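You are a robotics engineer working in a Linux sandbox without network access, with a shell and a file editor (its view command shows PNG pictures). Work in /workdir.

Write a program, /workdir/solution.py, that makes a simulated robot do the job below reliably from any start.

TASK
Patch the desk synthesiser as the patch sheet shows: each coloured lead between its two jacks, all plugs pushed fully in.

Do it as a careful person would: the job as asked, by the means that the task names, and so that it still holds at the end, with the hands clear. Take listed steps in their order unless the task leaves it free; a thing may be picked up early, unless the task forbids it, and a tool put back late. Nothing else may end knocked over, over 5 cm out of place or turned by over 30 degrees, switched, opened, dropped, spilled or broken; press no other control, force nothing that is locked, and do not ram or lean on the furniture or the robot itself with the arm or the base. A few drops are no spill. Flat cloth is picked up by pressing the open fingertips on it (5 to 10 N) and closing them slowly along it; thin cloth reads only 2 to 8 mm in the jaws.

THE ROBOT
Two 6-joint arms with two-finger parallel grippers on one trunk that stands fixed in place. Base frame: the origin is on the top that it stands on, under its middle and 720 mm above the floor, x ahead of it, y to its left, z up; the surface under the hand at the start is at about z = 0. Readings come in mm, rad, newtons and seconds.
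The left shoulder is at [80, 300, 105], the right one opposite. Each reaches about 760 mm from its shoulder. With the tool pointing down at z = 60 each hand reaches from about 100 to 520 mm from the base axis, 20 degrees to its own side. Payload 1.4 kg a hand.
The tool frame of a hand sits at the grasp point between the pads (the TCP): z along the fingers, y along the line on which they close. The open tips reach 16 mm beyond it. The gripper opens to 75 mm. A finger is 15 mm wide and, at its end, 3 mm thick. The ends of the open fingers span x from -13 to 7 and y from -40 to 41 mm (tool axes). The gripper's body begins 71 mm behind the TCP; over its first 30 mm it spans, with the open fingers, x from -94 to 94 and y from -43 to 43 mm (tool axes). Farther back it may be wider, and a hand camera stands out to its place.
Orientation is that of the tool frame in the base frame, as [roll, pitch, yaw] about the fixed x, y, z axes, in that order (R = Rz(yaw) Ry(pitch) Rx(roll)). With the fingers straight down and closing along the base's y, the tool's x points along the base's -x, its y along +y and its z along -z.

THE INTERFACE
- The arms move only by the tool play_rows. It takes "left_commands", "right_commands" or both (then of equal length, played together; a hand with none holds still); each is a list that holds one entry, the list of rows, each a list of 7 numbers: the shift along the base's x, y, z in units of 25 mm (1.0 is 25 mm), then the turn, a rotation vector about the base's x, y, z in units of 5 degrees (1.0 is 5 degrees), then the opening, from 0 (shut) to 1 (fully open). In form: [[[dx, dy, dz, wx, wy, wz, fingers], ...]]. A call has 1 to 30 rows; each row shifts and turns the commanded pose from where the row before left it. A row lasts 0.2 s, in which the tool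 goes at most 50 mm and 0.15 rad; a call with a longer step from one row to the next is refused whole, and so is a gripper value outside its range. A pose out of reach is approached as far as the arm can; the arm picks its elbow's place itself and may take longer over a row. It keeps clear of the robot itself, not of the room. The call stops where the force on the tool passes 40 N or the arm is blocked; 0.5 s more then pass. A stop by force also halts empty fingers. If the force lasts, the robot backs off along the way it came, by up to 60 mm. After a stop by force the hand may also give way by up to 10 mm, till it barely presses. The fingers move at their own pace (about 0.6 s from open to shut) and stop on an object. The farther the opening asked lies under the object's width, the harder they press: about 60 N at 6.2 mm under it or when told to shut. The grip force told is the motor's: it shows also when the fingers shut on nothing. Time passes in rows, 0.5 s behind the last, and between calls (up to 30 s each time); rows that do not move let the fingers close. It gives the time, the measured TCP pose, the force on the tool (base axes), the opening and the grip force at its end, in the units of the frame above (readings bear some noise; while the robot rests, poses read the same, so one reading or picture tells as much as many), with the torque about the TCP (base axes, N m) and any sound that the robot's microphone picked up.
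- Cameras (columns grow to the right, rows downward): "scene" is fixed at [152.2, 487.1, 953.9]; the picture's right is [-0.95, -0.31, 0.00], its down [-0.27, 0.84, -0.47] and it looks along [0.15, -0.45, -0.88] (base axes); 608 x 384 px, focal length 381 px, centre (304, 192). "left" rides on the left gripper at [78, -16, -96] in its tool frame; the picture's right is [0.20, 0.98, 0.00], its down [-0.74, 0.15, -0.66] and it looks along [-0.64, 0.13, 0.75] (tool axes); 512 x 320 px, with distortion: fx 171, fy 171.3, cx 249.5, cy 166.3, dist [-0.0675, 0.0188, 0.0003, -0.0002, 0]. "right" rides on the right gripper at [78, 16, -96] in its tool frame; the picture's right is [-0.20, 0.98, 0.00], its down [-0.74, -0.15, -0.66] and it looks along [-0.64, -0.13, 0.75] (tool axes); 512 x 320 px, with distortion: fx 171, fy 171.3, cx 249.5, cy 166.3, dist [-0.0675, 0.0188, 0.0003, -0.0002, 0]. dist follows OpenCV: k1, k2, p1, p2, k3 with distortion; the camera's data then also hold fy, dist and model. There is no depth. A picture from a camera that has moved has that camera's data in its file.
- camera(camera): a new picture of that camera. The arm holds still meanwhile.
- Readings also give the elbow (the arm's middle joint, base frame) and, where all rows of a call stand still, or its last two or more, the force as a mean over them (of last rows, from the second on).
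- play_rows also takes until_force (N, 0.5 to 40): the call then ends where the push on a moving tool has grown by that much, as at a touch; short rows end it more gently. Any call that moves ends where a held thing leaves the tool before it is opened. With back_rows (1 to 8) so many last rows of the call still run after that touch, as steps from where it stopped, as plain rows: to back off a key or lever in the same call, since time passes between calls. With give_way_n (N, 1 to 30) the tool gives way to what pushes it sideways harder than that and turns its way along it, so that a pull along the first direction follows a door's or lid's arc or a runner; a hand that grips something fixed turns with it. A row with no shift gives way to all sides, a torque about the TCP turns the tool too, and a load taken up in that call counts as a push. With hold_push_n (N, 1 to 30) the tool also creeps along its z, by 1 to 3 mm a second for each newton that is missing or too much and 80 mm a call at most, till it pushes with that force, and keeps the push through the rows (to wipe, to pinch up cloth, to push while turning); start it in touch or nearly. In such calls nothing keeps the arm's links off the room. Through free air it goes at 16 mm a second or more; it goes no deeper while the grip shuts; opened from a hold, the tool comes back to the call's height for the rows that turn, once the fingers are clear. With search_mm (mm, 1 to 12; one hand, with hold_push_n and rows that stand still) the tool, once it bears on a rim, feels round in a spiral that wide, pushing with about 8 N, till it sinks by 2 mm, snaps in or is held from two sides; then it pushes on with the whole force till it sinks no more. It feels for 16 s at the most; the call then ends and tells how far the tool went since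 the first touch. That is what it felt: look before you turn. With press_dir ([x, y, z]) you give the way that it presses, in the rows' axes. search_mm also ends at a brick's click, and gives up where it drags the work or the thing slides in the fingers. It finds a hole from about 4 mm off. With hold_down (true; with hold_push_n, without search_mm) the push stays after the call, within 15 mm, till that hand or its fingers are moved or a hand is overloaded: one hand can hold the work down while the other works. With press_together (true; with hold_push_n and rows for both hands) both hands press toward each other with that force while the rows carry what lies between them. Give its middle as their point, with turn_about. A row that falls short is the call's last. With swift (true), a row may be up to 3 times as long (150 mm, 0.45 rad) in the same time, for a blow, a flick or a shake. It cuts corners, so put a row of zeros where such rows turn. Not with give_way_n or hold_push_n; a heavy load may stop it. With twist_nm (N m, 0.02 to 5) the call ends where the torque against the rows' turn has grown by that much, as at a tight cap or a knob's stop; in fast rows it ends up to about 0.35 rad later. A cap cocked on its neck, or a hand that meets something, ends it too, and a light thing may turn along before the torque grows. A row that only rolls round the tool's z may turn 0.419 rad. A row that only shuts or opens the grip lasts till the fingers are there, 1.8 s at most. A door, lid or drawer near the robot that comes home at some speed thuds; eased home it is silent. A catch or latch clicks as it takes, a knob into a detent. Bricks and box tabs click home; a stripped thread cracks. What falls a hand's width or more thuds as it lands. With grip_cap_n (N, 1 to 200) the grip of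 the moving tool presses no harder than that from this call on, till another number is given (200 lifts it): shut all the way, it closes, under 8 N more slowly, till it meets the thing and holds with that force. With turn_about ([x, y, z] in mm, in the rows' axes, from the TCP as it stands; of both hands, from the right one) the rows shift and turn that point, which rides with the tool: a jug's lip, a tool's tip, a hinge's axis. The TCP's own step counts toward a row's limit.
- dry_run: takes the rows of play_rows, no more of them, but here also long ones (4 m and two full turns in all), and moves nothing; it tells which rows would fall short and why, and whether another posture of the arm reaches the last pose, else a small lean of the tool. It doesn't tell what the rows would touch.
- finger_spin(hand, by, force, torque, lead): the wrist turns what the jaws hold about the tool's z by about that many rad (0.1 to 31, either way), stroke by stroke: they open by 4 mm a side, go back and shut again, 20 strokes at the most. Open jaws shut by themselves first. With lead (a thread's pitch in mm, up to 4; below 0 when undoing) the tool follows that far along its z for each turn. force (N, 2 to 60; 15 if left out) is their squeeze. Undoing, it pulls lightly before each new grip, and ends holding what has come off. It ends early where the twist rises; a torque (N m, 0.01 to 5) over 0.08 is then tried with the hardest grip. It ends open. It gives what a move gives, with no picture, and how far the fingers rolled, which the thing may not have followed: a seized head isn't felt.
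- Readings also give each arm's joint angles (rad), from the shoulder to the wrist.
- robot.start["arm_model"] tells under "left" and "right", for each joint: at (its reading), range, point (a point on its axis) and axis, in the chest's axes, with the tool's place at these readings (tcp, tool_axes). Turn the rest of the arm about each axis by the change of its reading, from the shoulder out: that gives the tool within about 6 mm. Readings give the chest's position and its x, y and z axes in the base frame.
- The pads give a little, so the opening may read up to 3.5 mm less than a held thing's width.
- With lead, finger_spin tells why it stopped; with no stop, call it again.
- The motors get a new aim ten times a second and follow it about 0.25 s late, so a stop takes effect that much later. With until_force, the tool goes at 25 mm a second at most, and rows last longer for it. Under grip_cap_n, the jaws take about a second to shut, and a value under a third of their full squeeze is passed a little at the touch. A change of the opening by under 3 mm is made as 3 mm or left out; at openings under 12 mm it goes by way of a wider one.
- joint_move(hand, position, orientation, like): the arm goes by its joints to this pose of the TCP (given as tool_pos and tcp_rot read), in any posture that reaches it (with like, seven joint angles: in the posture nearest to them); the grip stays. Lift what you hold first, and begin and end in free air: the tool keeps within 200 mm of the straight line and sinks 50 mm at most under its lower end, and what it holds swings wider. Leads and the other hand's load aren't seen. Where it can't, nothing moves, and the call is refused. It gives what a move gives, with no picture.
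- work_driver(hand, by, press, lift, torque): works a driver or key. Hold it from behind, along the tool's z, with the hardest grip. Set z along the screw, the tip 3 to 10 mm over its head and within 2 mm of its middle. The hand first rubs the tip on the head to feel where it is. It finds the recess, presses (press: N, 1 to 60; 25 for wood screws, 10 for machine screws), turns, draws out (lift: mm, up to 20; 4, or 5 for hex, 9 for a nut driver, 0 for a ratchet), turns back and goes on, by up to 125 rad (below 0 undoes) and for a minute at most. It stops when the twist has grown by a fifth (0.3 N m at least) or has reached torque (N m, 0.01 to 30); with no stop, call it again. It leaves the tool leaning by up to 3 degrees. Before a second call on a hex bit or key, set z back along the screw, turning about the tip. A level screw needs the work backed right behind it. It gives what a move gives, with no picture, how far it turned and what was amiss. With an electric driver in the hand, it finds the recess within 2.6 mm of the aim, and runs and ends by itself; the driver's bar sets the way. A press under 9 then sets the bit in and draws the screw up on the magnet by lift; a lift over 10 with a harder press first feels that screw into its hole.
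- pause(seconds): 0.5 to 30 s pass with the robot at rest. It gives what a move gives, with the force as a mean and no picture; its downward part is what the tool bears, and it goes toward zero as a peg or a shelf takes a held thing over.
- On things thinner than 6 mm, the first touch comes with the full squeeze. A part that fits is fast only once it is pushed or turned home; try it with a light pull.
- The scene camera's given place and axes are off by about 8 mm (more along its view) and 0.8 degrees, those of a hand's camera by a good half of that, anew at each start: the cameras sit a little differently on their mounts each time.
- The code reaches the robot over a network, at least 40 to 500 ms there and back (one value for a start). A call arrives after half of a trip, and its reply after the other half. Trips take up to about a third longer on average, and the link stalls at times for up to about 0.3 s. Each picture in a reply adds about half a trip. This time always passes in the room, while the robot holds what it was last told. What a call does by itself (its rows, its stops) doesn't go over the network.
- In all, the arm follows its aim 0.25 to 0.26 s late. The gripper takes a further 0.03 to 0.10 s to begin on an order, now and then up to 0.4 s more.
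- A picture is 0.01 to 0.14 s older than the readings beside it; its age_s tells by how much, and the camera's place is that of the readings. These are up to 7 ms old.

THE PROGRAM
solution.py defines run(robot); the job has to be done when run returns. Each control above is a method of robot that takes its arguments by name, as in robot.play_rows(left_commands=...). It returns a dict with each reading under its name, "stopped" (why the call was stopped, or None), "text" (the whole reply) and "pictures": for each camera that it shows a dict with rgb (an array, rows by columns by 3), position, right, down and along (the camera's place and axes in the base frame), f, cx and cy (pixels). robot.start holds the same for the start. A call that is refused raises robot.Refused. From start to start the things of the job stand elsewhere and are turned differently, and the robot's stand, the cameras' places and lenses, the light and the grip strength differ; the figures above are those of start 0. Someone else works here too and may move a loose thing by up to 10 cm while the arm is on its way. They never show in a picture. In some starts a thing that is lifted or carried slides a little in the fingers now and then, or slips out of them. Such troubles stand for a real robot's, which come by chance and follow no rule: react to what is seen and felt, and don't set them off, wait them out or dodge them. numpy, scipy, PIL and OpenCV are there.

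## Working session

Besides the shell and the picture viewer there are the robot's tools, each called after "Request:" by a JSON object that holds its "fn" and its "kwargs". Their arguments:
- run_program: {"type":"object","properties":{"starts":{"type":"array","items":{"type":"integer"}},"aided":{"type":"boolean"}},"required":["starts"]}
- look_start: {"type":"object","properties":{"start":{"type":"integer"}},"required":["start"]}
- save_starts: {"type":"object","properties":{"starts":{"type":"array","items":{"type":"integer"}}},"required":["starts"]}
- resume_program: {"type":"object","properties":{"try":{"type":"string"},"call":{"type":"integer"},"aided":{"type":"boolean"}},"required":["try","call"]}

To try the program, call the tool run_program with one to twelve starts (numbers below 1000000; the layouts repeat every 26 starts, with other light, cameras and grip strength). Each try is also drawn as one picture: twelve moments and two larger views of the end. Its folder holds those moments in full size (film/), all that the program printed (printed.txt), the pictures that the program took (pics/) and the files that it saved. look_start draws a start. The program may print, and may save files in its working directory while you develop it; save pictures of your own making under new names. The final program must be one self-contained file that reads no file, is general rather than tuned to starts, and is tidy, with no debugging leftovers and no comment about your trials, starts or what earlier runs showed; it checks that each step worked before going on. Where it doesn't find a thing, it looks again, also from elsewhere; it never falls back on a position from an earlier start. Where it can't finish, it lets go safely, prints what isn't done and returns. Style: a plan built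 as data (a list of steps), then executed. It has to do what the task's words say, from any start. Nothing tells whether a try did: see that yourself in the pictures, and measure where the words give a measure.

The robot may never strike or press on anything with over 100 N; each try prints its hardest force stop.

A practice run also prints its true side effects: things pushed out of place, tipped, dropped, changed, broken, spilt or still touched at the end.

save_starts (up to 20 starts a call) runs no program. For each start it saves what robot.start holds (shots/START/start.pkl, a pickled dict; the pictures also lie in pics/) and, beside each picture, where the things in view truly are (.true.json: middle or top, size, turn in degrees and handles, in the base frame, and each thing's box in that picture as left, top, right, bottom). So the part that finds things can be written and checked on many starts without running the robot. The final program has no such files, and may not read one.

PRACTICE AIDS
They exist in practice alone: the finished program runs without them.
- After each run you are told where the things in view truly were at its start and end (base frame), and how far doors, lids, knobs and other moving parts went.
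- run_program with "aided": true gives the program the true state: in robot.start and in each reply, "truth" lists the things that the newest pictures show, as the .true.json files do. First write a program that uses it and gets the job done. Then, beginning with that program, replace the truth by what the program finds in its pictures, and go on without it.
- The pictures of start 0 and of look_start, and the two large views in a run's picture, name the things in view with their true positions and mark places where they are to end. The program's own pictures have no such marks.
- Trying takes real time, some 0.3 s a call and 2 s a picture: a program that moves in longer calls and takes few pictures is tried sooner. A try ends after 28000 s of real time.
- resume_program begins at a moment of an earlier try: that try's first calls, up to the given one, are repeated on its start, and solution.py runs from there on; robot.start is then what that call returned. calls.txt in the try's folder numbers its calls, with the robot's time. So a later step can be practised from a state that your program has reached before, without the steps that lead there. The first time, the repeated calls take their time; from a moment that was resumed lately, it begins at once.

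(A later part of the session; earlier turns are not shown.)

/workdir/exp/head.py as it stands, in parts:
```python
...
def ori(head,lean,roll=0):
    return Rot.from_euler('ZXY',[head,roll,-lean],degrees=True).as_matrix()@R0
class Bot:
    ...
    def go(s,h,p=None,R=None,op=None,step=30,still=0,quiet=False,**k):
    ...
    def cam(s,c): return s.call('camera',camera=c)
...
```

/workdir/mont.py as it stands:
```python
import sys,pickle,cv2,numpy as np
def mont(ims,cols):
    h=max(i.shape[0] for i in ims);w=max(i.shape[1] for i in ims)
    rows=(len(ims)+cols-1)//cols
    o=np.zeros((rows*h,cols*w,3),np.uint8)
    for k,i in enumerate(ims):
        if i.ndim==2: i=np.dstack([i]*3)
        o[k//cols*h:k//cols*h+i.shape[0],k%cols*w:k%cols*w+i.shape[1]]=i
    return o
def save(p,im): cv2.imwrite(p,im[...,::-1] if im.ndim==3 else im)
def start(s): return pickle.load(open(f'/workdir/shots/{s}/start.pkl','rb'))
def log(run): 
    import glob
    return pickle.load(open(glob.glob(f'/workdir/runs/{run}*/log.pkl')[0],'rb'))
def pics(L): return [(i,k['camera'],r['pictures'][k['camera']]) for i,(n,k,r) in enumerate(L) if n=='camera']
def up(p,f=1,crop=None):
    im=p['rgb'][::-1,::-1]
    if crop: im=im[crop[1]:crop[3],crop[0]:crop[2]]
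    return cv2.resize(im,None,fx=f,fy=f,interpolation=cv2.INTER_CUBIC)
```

View /workdir/tmp/a.png

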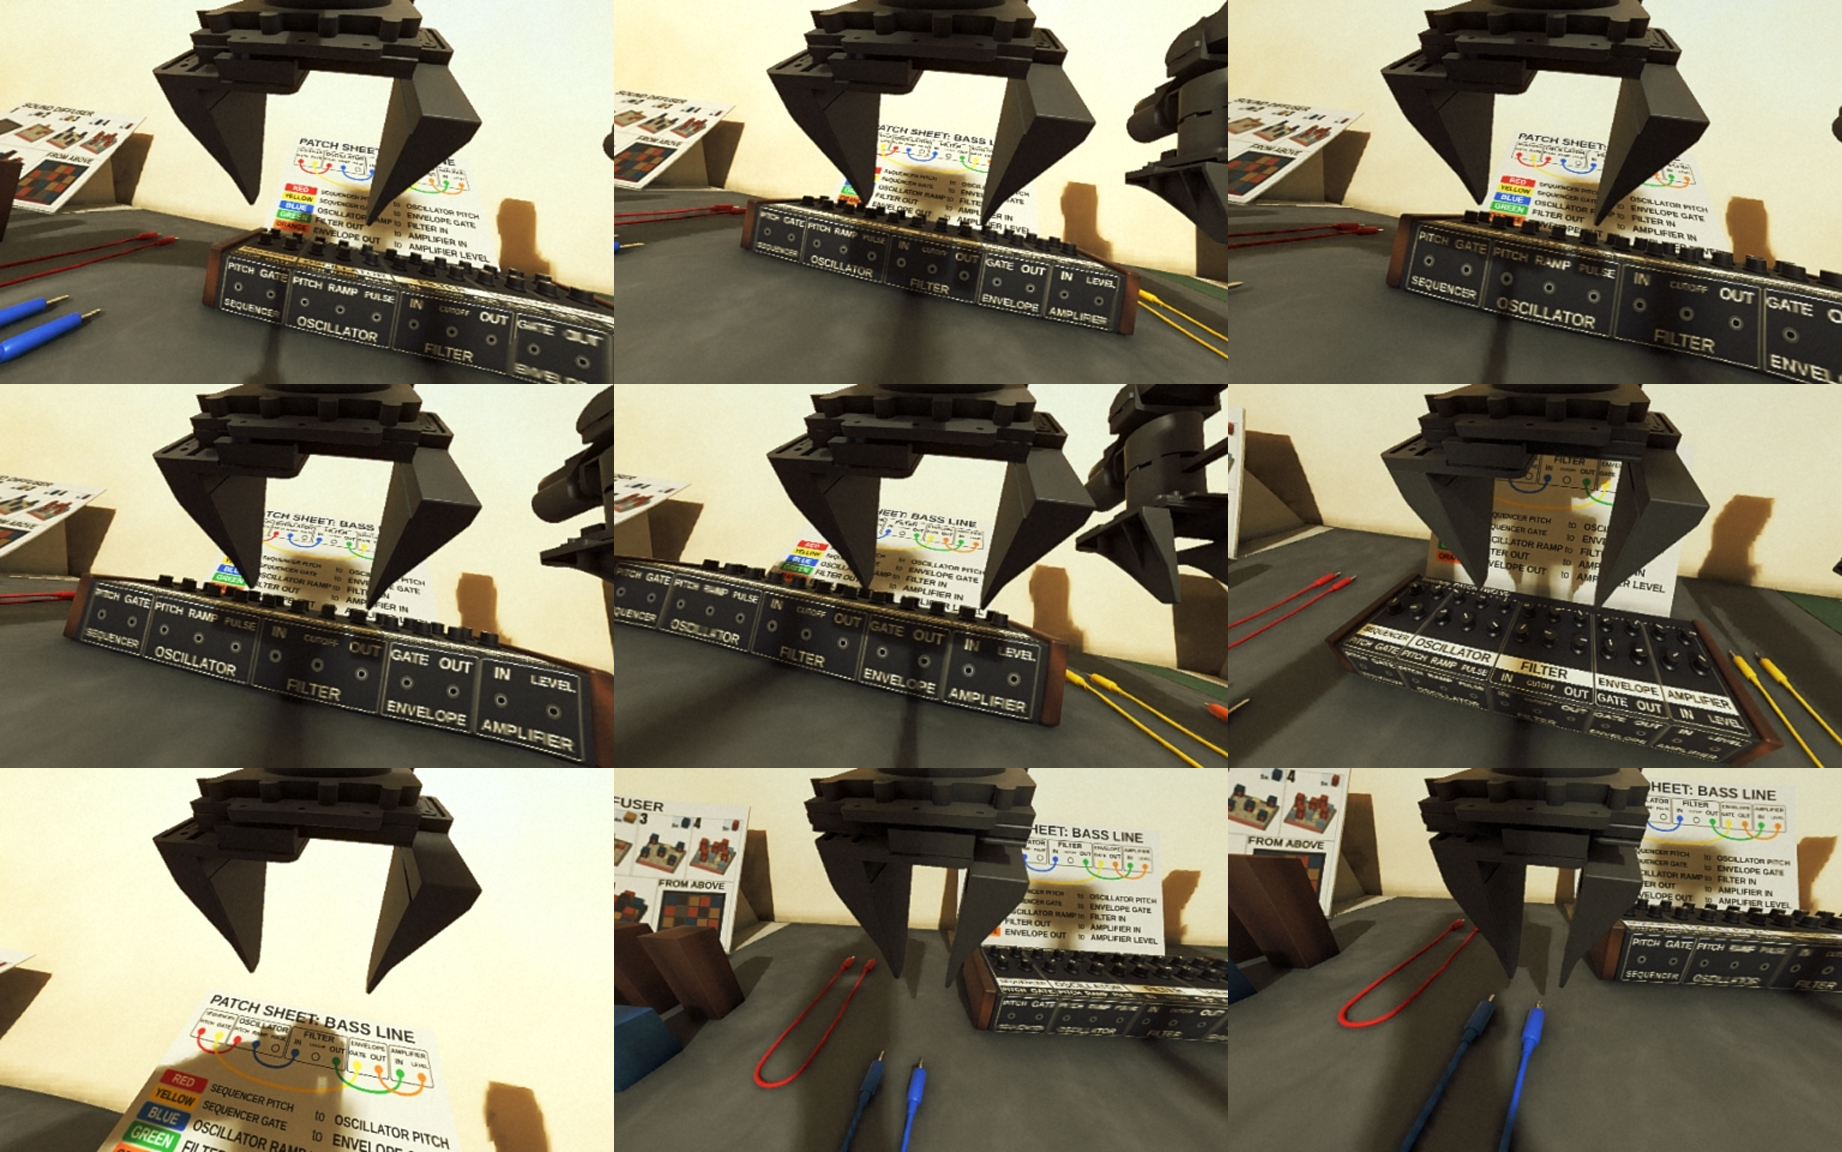

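View /workdir/tmp/b.png

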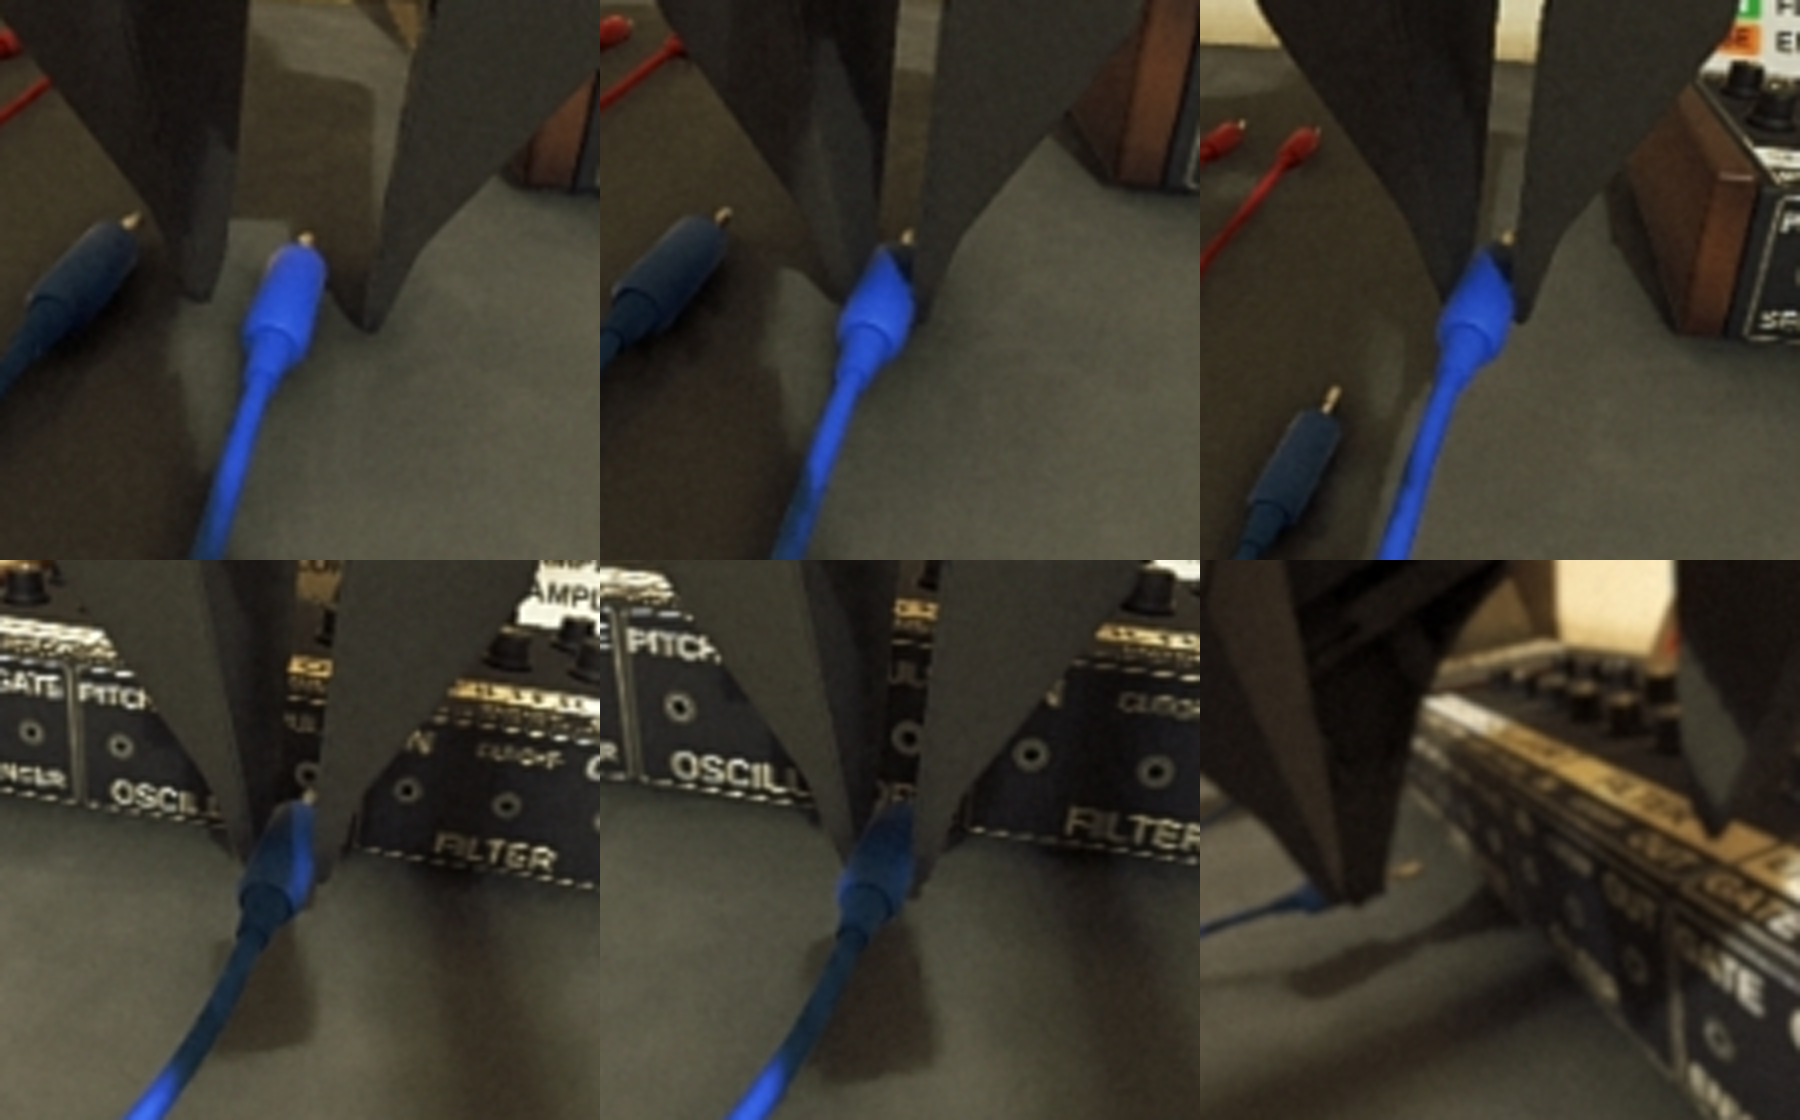

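```bash
cd /workdir; cat > geo.py <<'E'
import numpy as np, cv2
from scipy.spatial.transform import Rotation as Rot
from scipy.optimize import least_squares
class Cam:
    def __init__(s,p,R=None,t=None):
        s.p=p; s.rgb=p['rgb']
        s.R=np.column_stack([p['right'],p['down'],p['along']]) if R is None else R
        s.R=Rot.from_matrix(s.R).as_matrix()
        s.t=np.array(p['position'],float) if t is None else t
        s.K=np.array([[p['f'],0,p['cx']],[0,p.get('fy',p['f']),p['cy']],[0,0,1]]); s.D=np.array(p.get('dist',np.zeros(5)),float)
    def proj(s,P):
        q=(np.asarray(P,float)-s.t)@s.R; z=np.maximum(q[...,2],1e-3); x=q[...,0]/z;y=q[...,1]/z
        r=x*x+y*y;k1,k2,p1,p2,k3=s.D; g=1+k1*r+k2*r*r+k3*r**3
        return np.stack([s.K[0,0]*(x*g+2*p1*x*y+p2*(r+2*x*x))+s.K[0,2],s.K[1,1]*(y*g+p1*(r+2*y*y)+2*p2*x*y)+s.K[1,2]],-1)
    def ray(s,uv):
        n=cv2.undistortPointsIter(np.asarray(uv,float).reshape(-1,1,2),s.K,s.D,None,None,(3,30,1e-6)).reshape(-1,2)
        return np.c_[n,np.ones(len(n))]@s.R.T
    def moved(s,x,about=None):
        dR=Rot.from_rotvec(x[3:]).as_matrix(); c=s.t if about is None else about
        return Cam(s.p,dR@s.R,c+dR@(s.t-c)+x[:3])
    def sample(s,P,im=None,interp=cv2.INTER_CUBIC):
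        uv=s.proj(P).astype('f4'); return cv2.remap(s.rgb if im is None else im,uv[...,0],uv[...,1],interp)
E
python3 -c "
from mont import *
from geo import *
P=pics(log('005'))
a=np.radians(-1);ex=np.array([np.cos(a),np.sin(a),0]);eu=np.array([np.sin(a),-np.cos(a),0])
o=np.array([452,38,0])-66*ex
u,z=np.meshgrid(np.arange(-240,240,.3),np.arange(75,-20,-.3))
G=o+u[...,None]*eu+z[...,None]*[0,0,1]
save('tmp/a.png',mont([Cam(p).sample(G) for i,c,p in P[1:5]],1))
"
```

```text
(no output)
```

View /workdir/tmp/a.png

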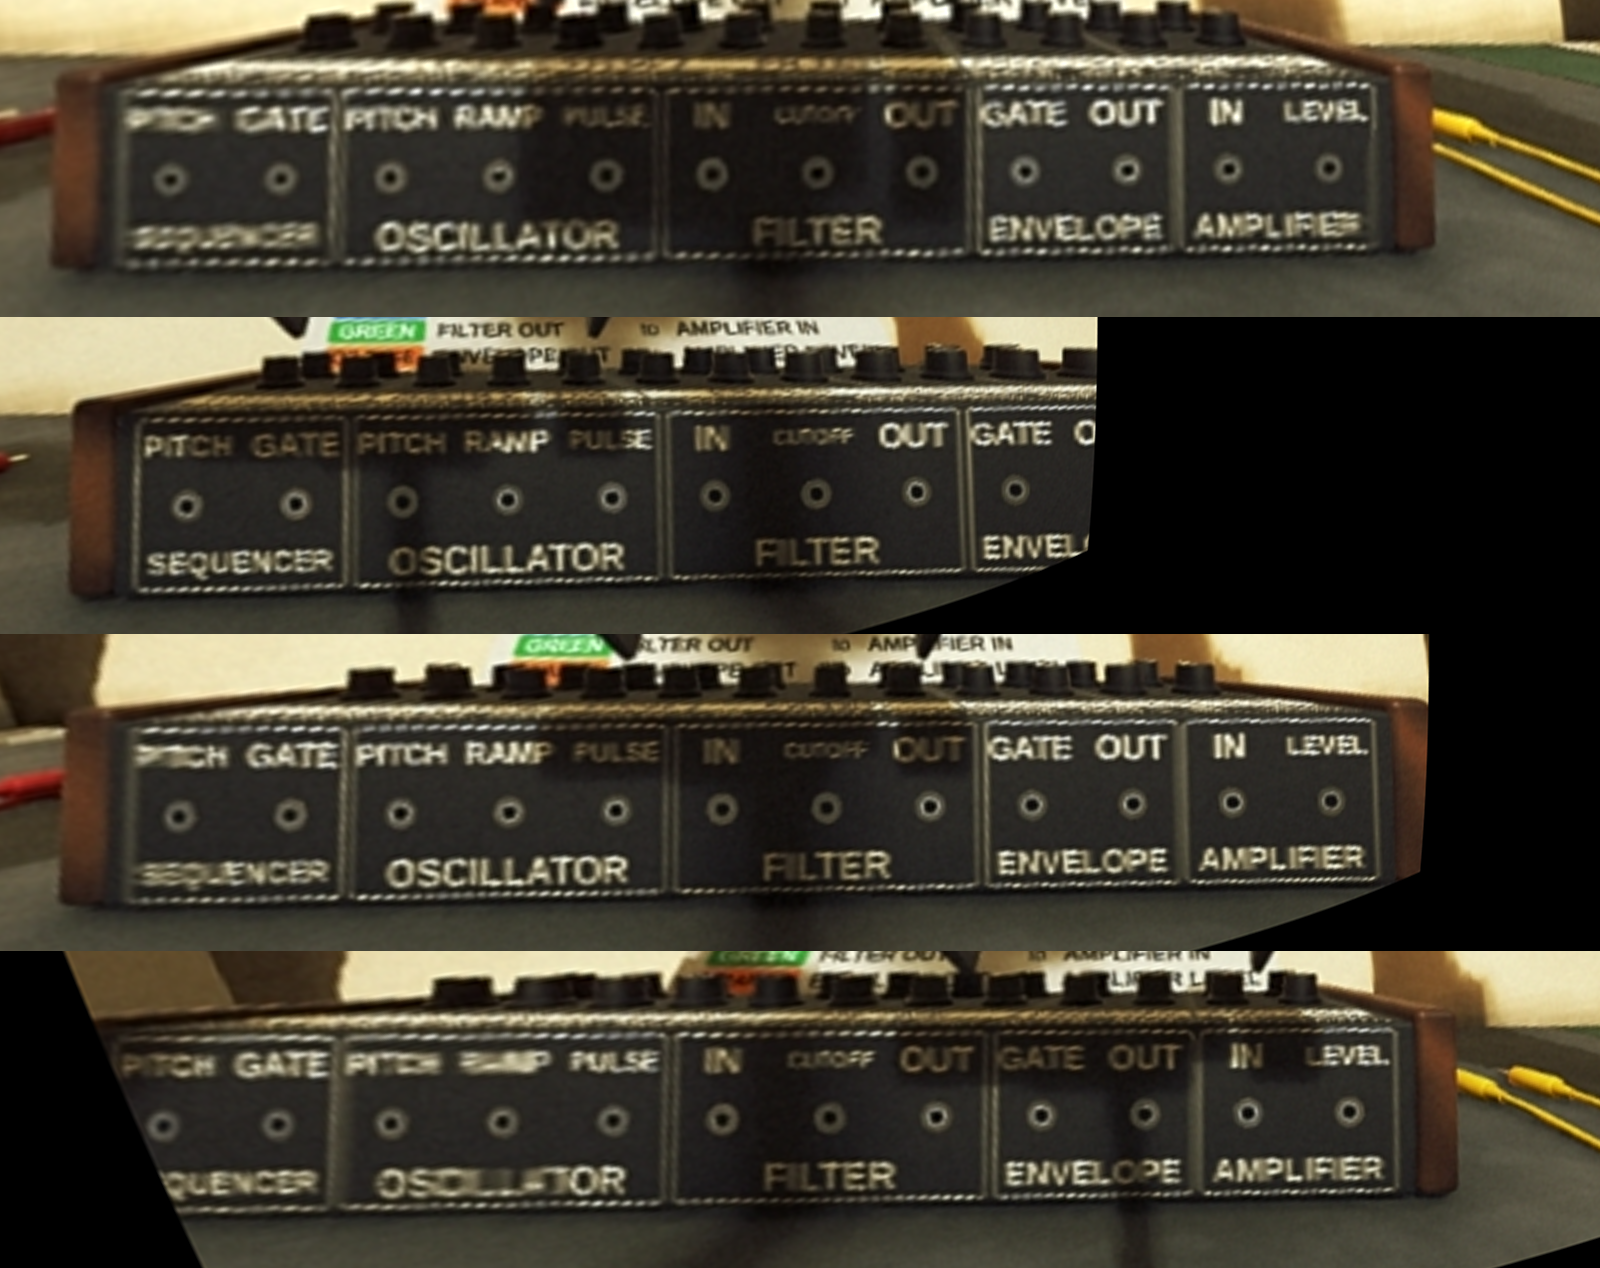

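```bash
cd /workdir; cat > exp/fitpanel.py <<'E'
import sys; sys.path.insert(0,'/workdir')
from mont import *
from geo import *
P=pics(log('005'))
a=np.radians(-1);ex=np.array([np.cos(a),np.sin(a),0]);eu=np.array([np.sin(a),-np.cos(a),0])
o=np.array([452,38,0])-66*ex
def W(u,z,d=0): return o+np.asarray(u,float)[...,None]*eu+np.asarray(z,float)[...,None]*[0,0,1]+d*ex
c=Cam(P[3][2])
pts=np.array([(179,817),(290,815),(400,813),(509,812),(616,810),(722,809),(827,807),(930,806),(1031,804),(1133,803),(1232,802),(1331,801),(128,733),(120,897),(1381,719),(1377,878)],float)
uv=c.proj(W(-240+pts[:,0]*.3,75-(pts[:,1]-634)*.3))
def res(x):
    w,zt,zb=x[6:]
    Q=W(np.r_[(np.arange(12)-5.5)*32,-w,-w,w,w],np.r_[[28]*12,zt,zb,zt,zb])
    return (c.moved(x[:6]).proj(Q)-uv).ravel()
r=least_squares(res,np.r_[np.zeros(6),191,53,3]); print(r.x[:3],np.degrees(r.x[3:6]),r.x[6:],r.fun.round(1))
c=c.moved(r.x[:6])
S=.25
u,z=np.meshgrid(np.arange(-220,220,S),np.arange(64,-8,-S)); G=W(u,z)
def feat(cam,G,s):
    g=np.log(cv2.cvtColor(cam.rgb,cv2.COLOR_RGB2GRAY).astype('f4')+8)
    v=cam.sample(G,g); uv=cam.proj(G); m=(uv[...,0]>2)&(uv[...,0]<509)&(uv[...,1]>2)&(uv[...,1]<317)
    return v,m
uu,zz=np.meshgrid(np.arange(-194,194,.5),np.arange(55,1,-.5)); G2=W(uu,zz)
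def bp(cam,s):
    v,m=feat(cam,G2,s); v=cv2.GaussianBlur(v,(0,0),s*2)-cv2.GaussianBlur(v,(0,0),s*6+4)
    return v,cv2.erode(m.astype('u1'),np.ones((15,15)))>0
cams=[c]
for k in (0,1,2,4):
    ck=Cam(P[k][2]).moved(r.x[:6])
    for s in (4,2,1,.5):
        T,mt=bp(c,s); m=mt&bp(ck,s)[1]
        rr=least_squares(lambda x:(bp(ck.moved(x*[1,1,1,.005,.005,.005],o),s)[0]-T)[m][::3],np.zeros(6),diff_step=None,jac=lambda x:np.column_stack([((bp(ck.moved((x+e)*[1,1,1,.005,.005,.005],o),s)[0]-bp(ck.moved((x-e)*[1,1,1,.005,.005,.005],o),s)[0])[m][::3])/.4 for e in np.eye(6)*.2]),max_nfev=15)
        ck=ck.moved(rr.x*[1,1,1,.005,.005,.005],o)
    print(k,rr.cost,ck.t-Cam(P[k][2]).t,np.degrees(Rot.from_matrix(ck.R@Cam(P[k][2]).R.T).as_rotvec()))
    cams.append(ck)
acc=0;ws=0
for ck in cams:
    v,m=feat(ck,G,1); uv=ck.proj(G); w=m*np.abs(np.gradient(uv[...,0],axis=1))**3
    acc=acc+v*w; ws=ws+w
T=np.exp(acc/ws)
im=np.clip(T*1.4,0,255).astype('u1'); np.save('tmp/panel.npy',T)
im=np.dstack([im]*3)
for k in range(-220,220,10): cv2.line(im,(int((k+220)/S),0),(int((k+220)/S),8),(255,0,0))
for k in range(0,61,10): cv2.line(im,(0,int((64-k)/S)),(12,int((64-k)/S)),(255,0,0))
for j in range(12): cv2.circle(im,(int(((j-5.5)*32+220)/S),int(36/S)),1,(255,0,0))
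save('tmp/a.png',mont([im,c.sample(G)],1))
E
python3 exp/fitpanel.py
```

```text
[-3.82836816 -3.9082447   7.80077604] [ 0.15506288  0.49153354 -1.66899691] [191.74763602  53.44730921   3.54619121] [-0.1  0.3 -0.1  0.1 -0.1 -0.   0.   0.1  0.  -0.1  0.   0.1  0.2 -0.1
  0.1  0.  -0.3 -0.3  0.1 -0.1 -0.1 -0.1  0.1  0.1  1.   0.8 -1.  -0.8
  0.8 -0.4 -0.8  0.4]
0 1147.3986 [-4.30014813 24.88458994  2.9908501 ] [-2.63726208 -2.03549493 -8.3729937 ]
1 192.2736 [-3.47399342 -4.56651546  8.29808944] [-0.12870651  0.54539939 -1.75645027]
2 969.71924 [-8.64052281  9.14489716  5.65816505] [-0.55226805 -1.54928635 -5.9233276 ]
4 183.47488 [-5.38260087 -4.52651573  4.50330068] [ 0.0995846   0.29811302 -1.61448807]
```

View /workdir/tmp/a.png

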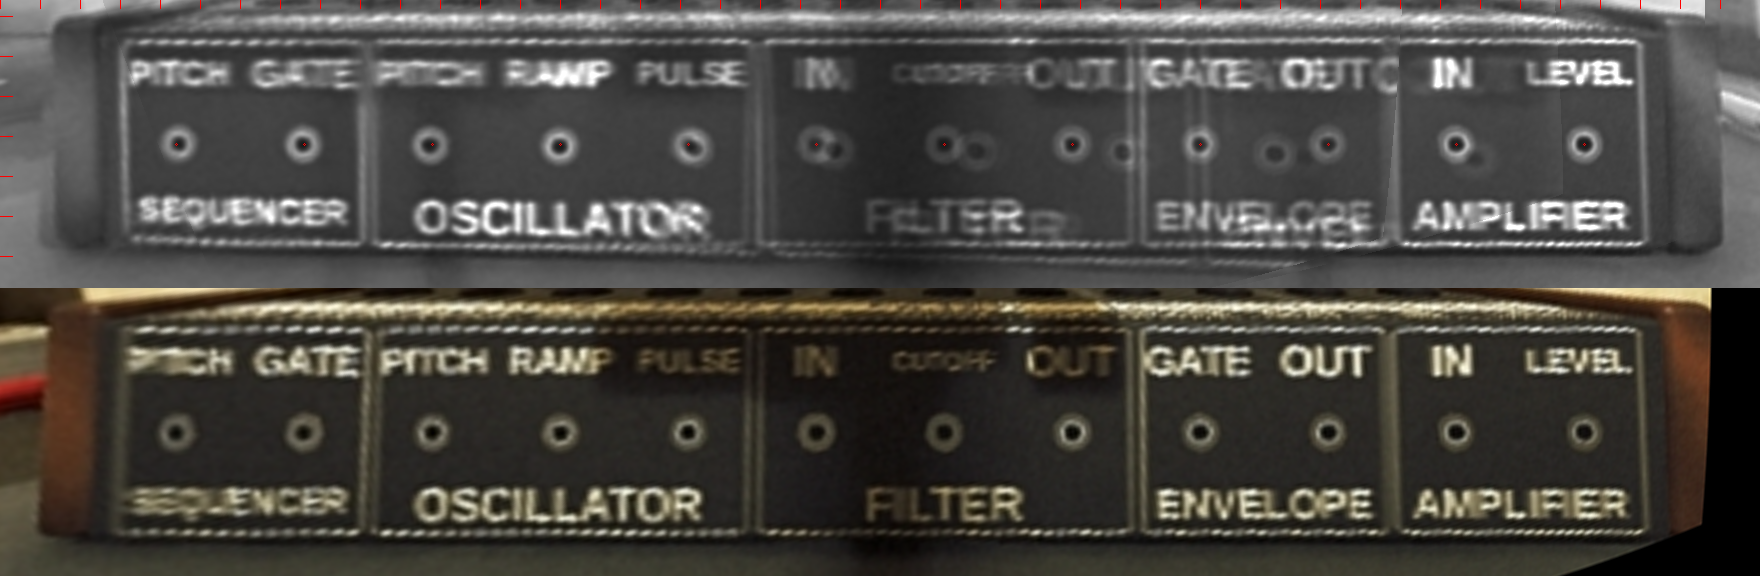

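```bash
cd /workdir; sed -i 's/(1381,719),(1377,878)/(1374,719),(1379,878)/' exp/fitpanel.py; python3 - <<'E'
s=open('/workdir/exp/fitpanel.py').read()
s=s.replace("ck=Cam(P[k][2]).moved(r.x[:6])","""ck=Cam(P[k][2])
    J={1:[(170,179),(281,178),(390,177),(498,176),(606,175),(712,174),(817,173),(921,172),(1025,170),(1127,169),(1228,168),(1329,167)],
       2:[(186,506),(295,503),(402,501),(508,499),(612,497),(715,495),(816,493),(917,491),(1015,490)],
       4:[(163,1126),(277,1124),(390,1123),(502,1122),(613,1121),(722,1119),(829,1118),(936,1116),(1041,1115),(1145,1114),(1248,1112),(1349,1111)]}[k]
    J=np.array(J,float); uvk=ck.proj(W(-240+J[:,0]*.3,75-(J[:,1]-317*(k-1))*.3))
    ck=ck.moved(least_squares(lambda x:np.r_[(ck.moved(x).proj(W((np.arange(len(J))-5.5)*32,[28]*len(J)))-uvk).ravel(),(x[3:]-r.x[3:6])*10],r.x[:6]).x)""").replace("(0,1,2,4)","(1,2,4)").replace("(4,2,1,.5)","(1,.5)")
open('/workdir/exp/fitpanel.py','w').write(s)
E
python3 exp/fitpanel.py
```

```text
[-5.9477567  -3.72618501  1.62721701] [ 0.14602445 -1.80075159 -1.71298905] [191.18235963  53.31908309   3.93934603] [ 0.1  0.3  0.   0.1  0.  -0.   0.1  0.1  0.1 -0.1  0.   0.1  0.2 -0.1
  0.1  0.  -0.3 -0.3  0.2 -0.1 -0.1 -0.   0.2  0.2 -0.3  0.6 -0.1 -0.8
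  0.  -0.5 -0.3  0.5]
1 191.99367 [-6.83942298 -4.22510341 -0.30549079] [-0.14292451 -1.87257641 -1.83003461]
2 116.04519 [-4.53241557 -3.09497472  3.26716843] [ 0.36169204 -2.00906174 -1.93470948]
4 144.1822 [-7.00249415 -4.38937413 -0.33160234] [ 0.10229589 -1.51138032 -1.64057494]
```

View /workdir/tmp/a.png

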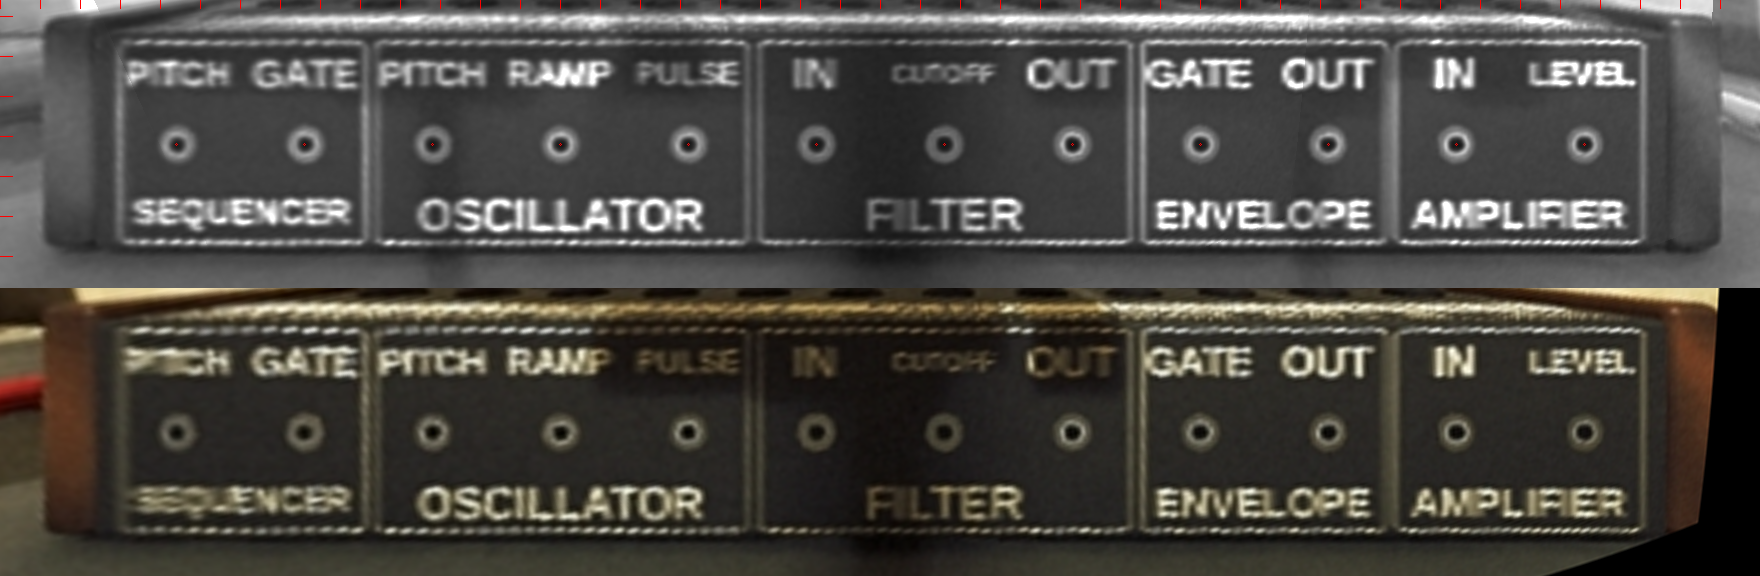

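```bash
cd /workdir; python3 -c "
from mont import *
from geo import *
ims=[]
for s in range(0,30):
    d=start(s); o=''
    for h in ('left','right'):
        c=Cam(d['pictures'][h]); R=Rot.from_euler('xyz',d[h+'_tcp_rot']).as_matrix(); p=np.array(d[h+'_tool_pos'])
        o+=f\"{c.rgb.shape[:2]} {((c.t-p)@R).round(0)} {(c.R[:,2]@R).round(2)} f{c.K[0,0]:.0f} {c.K[0,2]:.0f} {c.K[1,2]:.0f} {c.D[0]:.3f}| \"
    if s<14: print(s,o,d['left_tool_pos'],d['chest position'])
    if s<12: ims.append(up(d['pictures']['left' if s%2 else 'right'],.9))
save('tmp/a.png',mont(ims,4))
"
```

```text
0 (320, 512) [ 78. -16. -97.] [-0.64  0.13  0.75] f171 250 166 -0.068| (320, 512) [ 78.  16. -96.] [-0.64 -0.13  0.75] f171 250 166 -0.068|  [396.1, 296.5, 109.8] [0.1, -0.1, 104.9]
1 (320, 512) [ 78. -16. -97.] [-0.64  0.13  0.75] f171 250 166 -0.068| (320, 512) [ 78.  16. -96.] [-0.64 -0.13  0.75] f171 250 166 -0.068|  [398.2, 296.1, 110.0] [-0.1, -0.2, 104.9]
2 (320, 512) [ 78. -16. -97.] [-0.64  0.13  0.75] f171 250 166 -0.068| (320, 512) [ 78.  16. -96.] [-0.64 -0.13  0.75] f171 250 166 -0.068|  [393.4, 296.6, 110.7] [0.1, -0.1, 105.1]
3 (320, 512) [ 78. -16. -97.] [-0.64  0.13  0.76] f171 250 166 -0.068| (320, 512) [ 78.  17. -96.] [-0.64 -0.13  0.75] f171 250 166 -0.068|  [397.3, 296.9, 117.2] [0.2, -0.0, 104.8]
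4 (320, 512) [ 78. -17. -98.] [-0.64  0.13  0.75] f171 250 166 -0.068| (320, 512) [ 79.  16. -96.] [-0.64 -0.13  0.75] f171 250 166 -0.068|  [397.8, 296.5, 114.6] [-0.2, -0.2, 105.1]
5 (320, 512) [ 79. -17. -98.] [-0.64  0.13  0.75] f171 250 166 -0.068| (320, 512) [ 79.  16. -96.] [-0.64 -0.13  0.75] f171 250 166 -0.068|  [397.7, 296.7, 115.5] [-0.0, 0.1, 105.1]
6 (320, 512) [ 78. -16. -98.] [-0.65  0.13  0.75] f171 250 166 -0.068| (320, 512) [ 78.  17. -96.] [-0.64 -0.13  0.75] f171 250 166 -0.068|  [397.4, 296.7, 105.5] [0.0, 0.0, 104.9]
7 (320, 512) [ 78. -16. -98.] [-0.64  0.13  0.75] f171 250 166 -0.068| (320, 512) [ 78.  17. -96.] [-0.64 -0.13  0.75] f171 250 166 -0.068|  [397.5, 296.9, 109.8] [-0.0, -0.0, 105.0]
8 (320, 512) [ 79. -16. -97.] [-0.64  0.13  0.76] f171 250 166 -0.068| (320, 512) [ 78.  17. -96.] [-0.64 -0.13  0.75] f171 250 166 -0.068|  [398.4, 296.4, 100.4] [0.0, 0.0, 105.0]
9 (320, 512) [ 78. -16. -97.] [-0.64  0.13  0.75] f171 250 166 -0.068| (320, 512) [ 78.  16. -96.] [-0.64 -0.13  0.75] f171 250 166 -0.068|  [399.2, 296.9, 109.2] [0.2, 0.1, 104.9]
10 (320, 512) [ 78. -16. -97.] [-0.64  0.13  0.76] f171 250 166 -0.068| (320, 512) [ 78.  15. -96.] [-0.64 -0.13  0.76] f171 250 166 -0.068|  [397.2, 296.2, 109.4] [-0.1, 0.0, 104.9]
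11 (320, 512) [ 78. -16. -98.] [-0.64  0.13  0.75] f171 250 166 -0.068| (320, 512) [ 78.  16. -96.] [-0.64 -0.13  0.75] f171 250 166 -0.068|  [398.2, 296.4, 109.3] [0.0, -0.0, 105.1]
12 (320, 512) [ 79. -16. -97.] [-0.64  0.13  0.75] f171 250 166 -0.068| (320, 512) [ 78.  17. -96.] [-0.64 -0.13  0.75] f171 250 166 -0.068|  [396.2, 296.3, 114.4] [0.2, 0.1, 105.0]
13 (320, 512) [ 79. -16. -97.] [-0.65  0.13  0.75] f171 250 166 -0.068| (320, 512) [ 78.  17. -96.] [-0.64 -0.13  0.75] f171 250 166 -0.068|  [396.3, 296.6, 110.3] [0.0, 0.0, 104.9]
```

View /workdir/tmp/a.png

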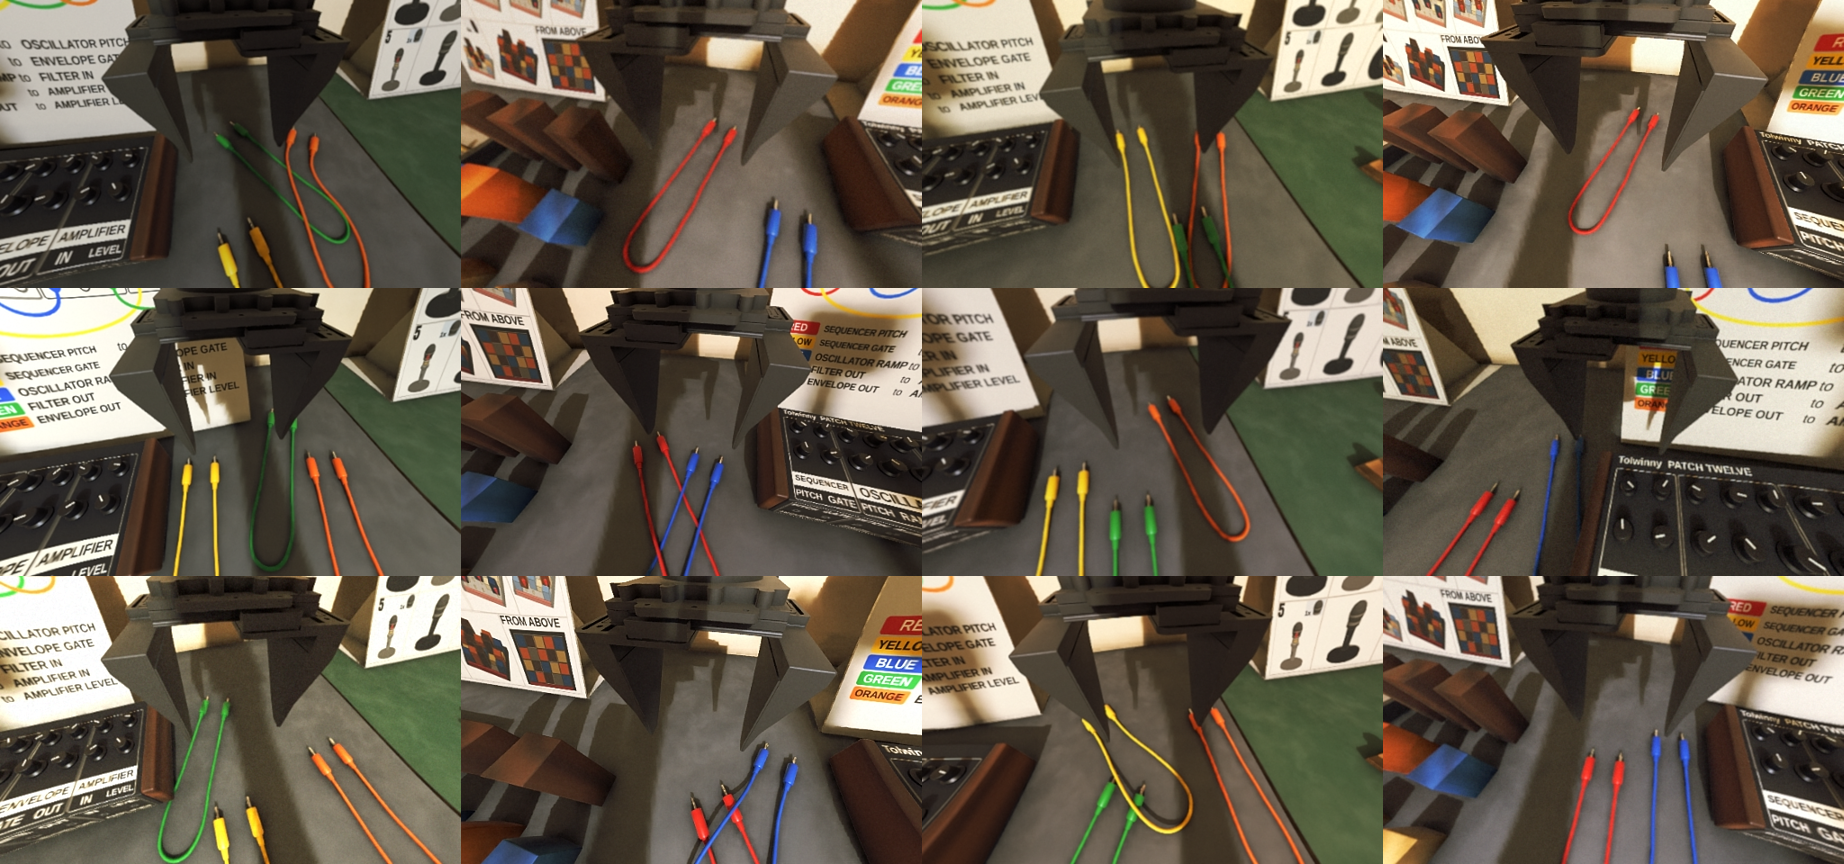

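```bash
cd /workdir; cat exp/head.py > solution.py; cat >> solution.py <<'E'
def run(robot):
    b=Bot(robot)
    try:
        for h,sg in (('left',1),('right',-1)):
            b.go(h,[330,sg*260,150],ori(0,25),quiet=True)
            b.go(h,[240,sg*110,125],ori(-sg*10,45),quiet=True); r=b.cam(h)
            t=[t for t in r['truth'] if 'synth' in t['name']][0]
            a=t['yaw']+90; c=np.array(t['centre'])*[1,1,0]; Rs=Rot.from_euler('z',a,degrees=True).as_matrix()
            o=c-Rs@[66,0,0]
            for (x,y,z,hd,ln,ro) in [(-60,170,100,0,50,0),(-50,0,100,0,50,0),(-60,-120,100,0,45,0),(-50,-100,50,0,20,-20),(-40,-10,45,0,20,0),(-40,80,45,0,15,0),(-40,150,45,0,20,0),
                                     (-70,180,45,-45,20,0),(-70,60,45,-40,20,0),(-70,20,50,40,20,0),(-70,150,60,35,25,15),(-20,280,60,-20,20,0),(-50,200,130,0,15,0)]:
                b.go(h,o+Rs@[x,sg*y,z],ori(a+sg*hd,ln,sg*ro),op=75 if z>90 else 12,quiet=True); b.cam(h)
            b.go(h,[400,sg*150,260],ori(0,65),quiet=True)
            for op in (75,40,12):
                b.go(h,op=op,still=3,quiet=True); b.cam(h)
            b.go(h,[330,sg*330,150],ori(0,20),op=75,quiet=True)
    finally:
        b.save()
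E
```

```text
(no output)
```

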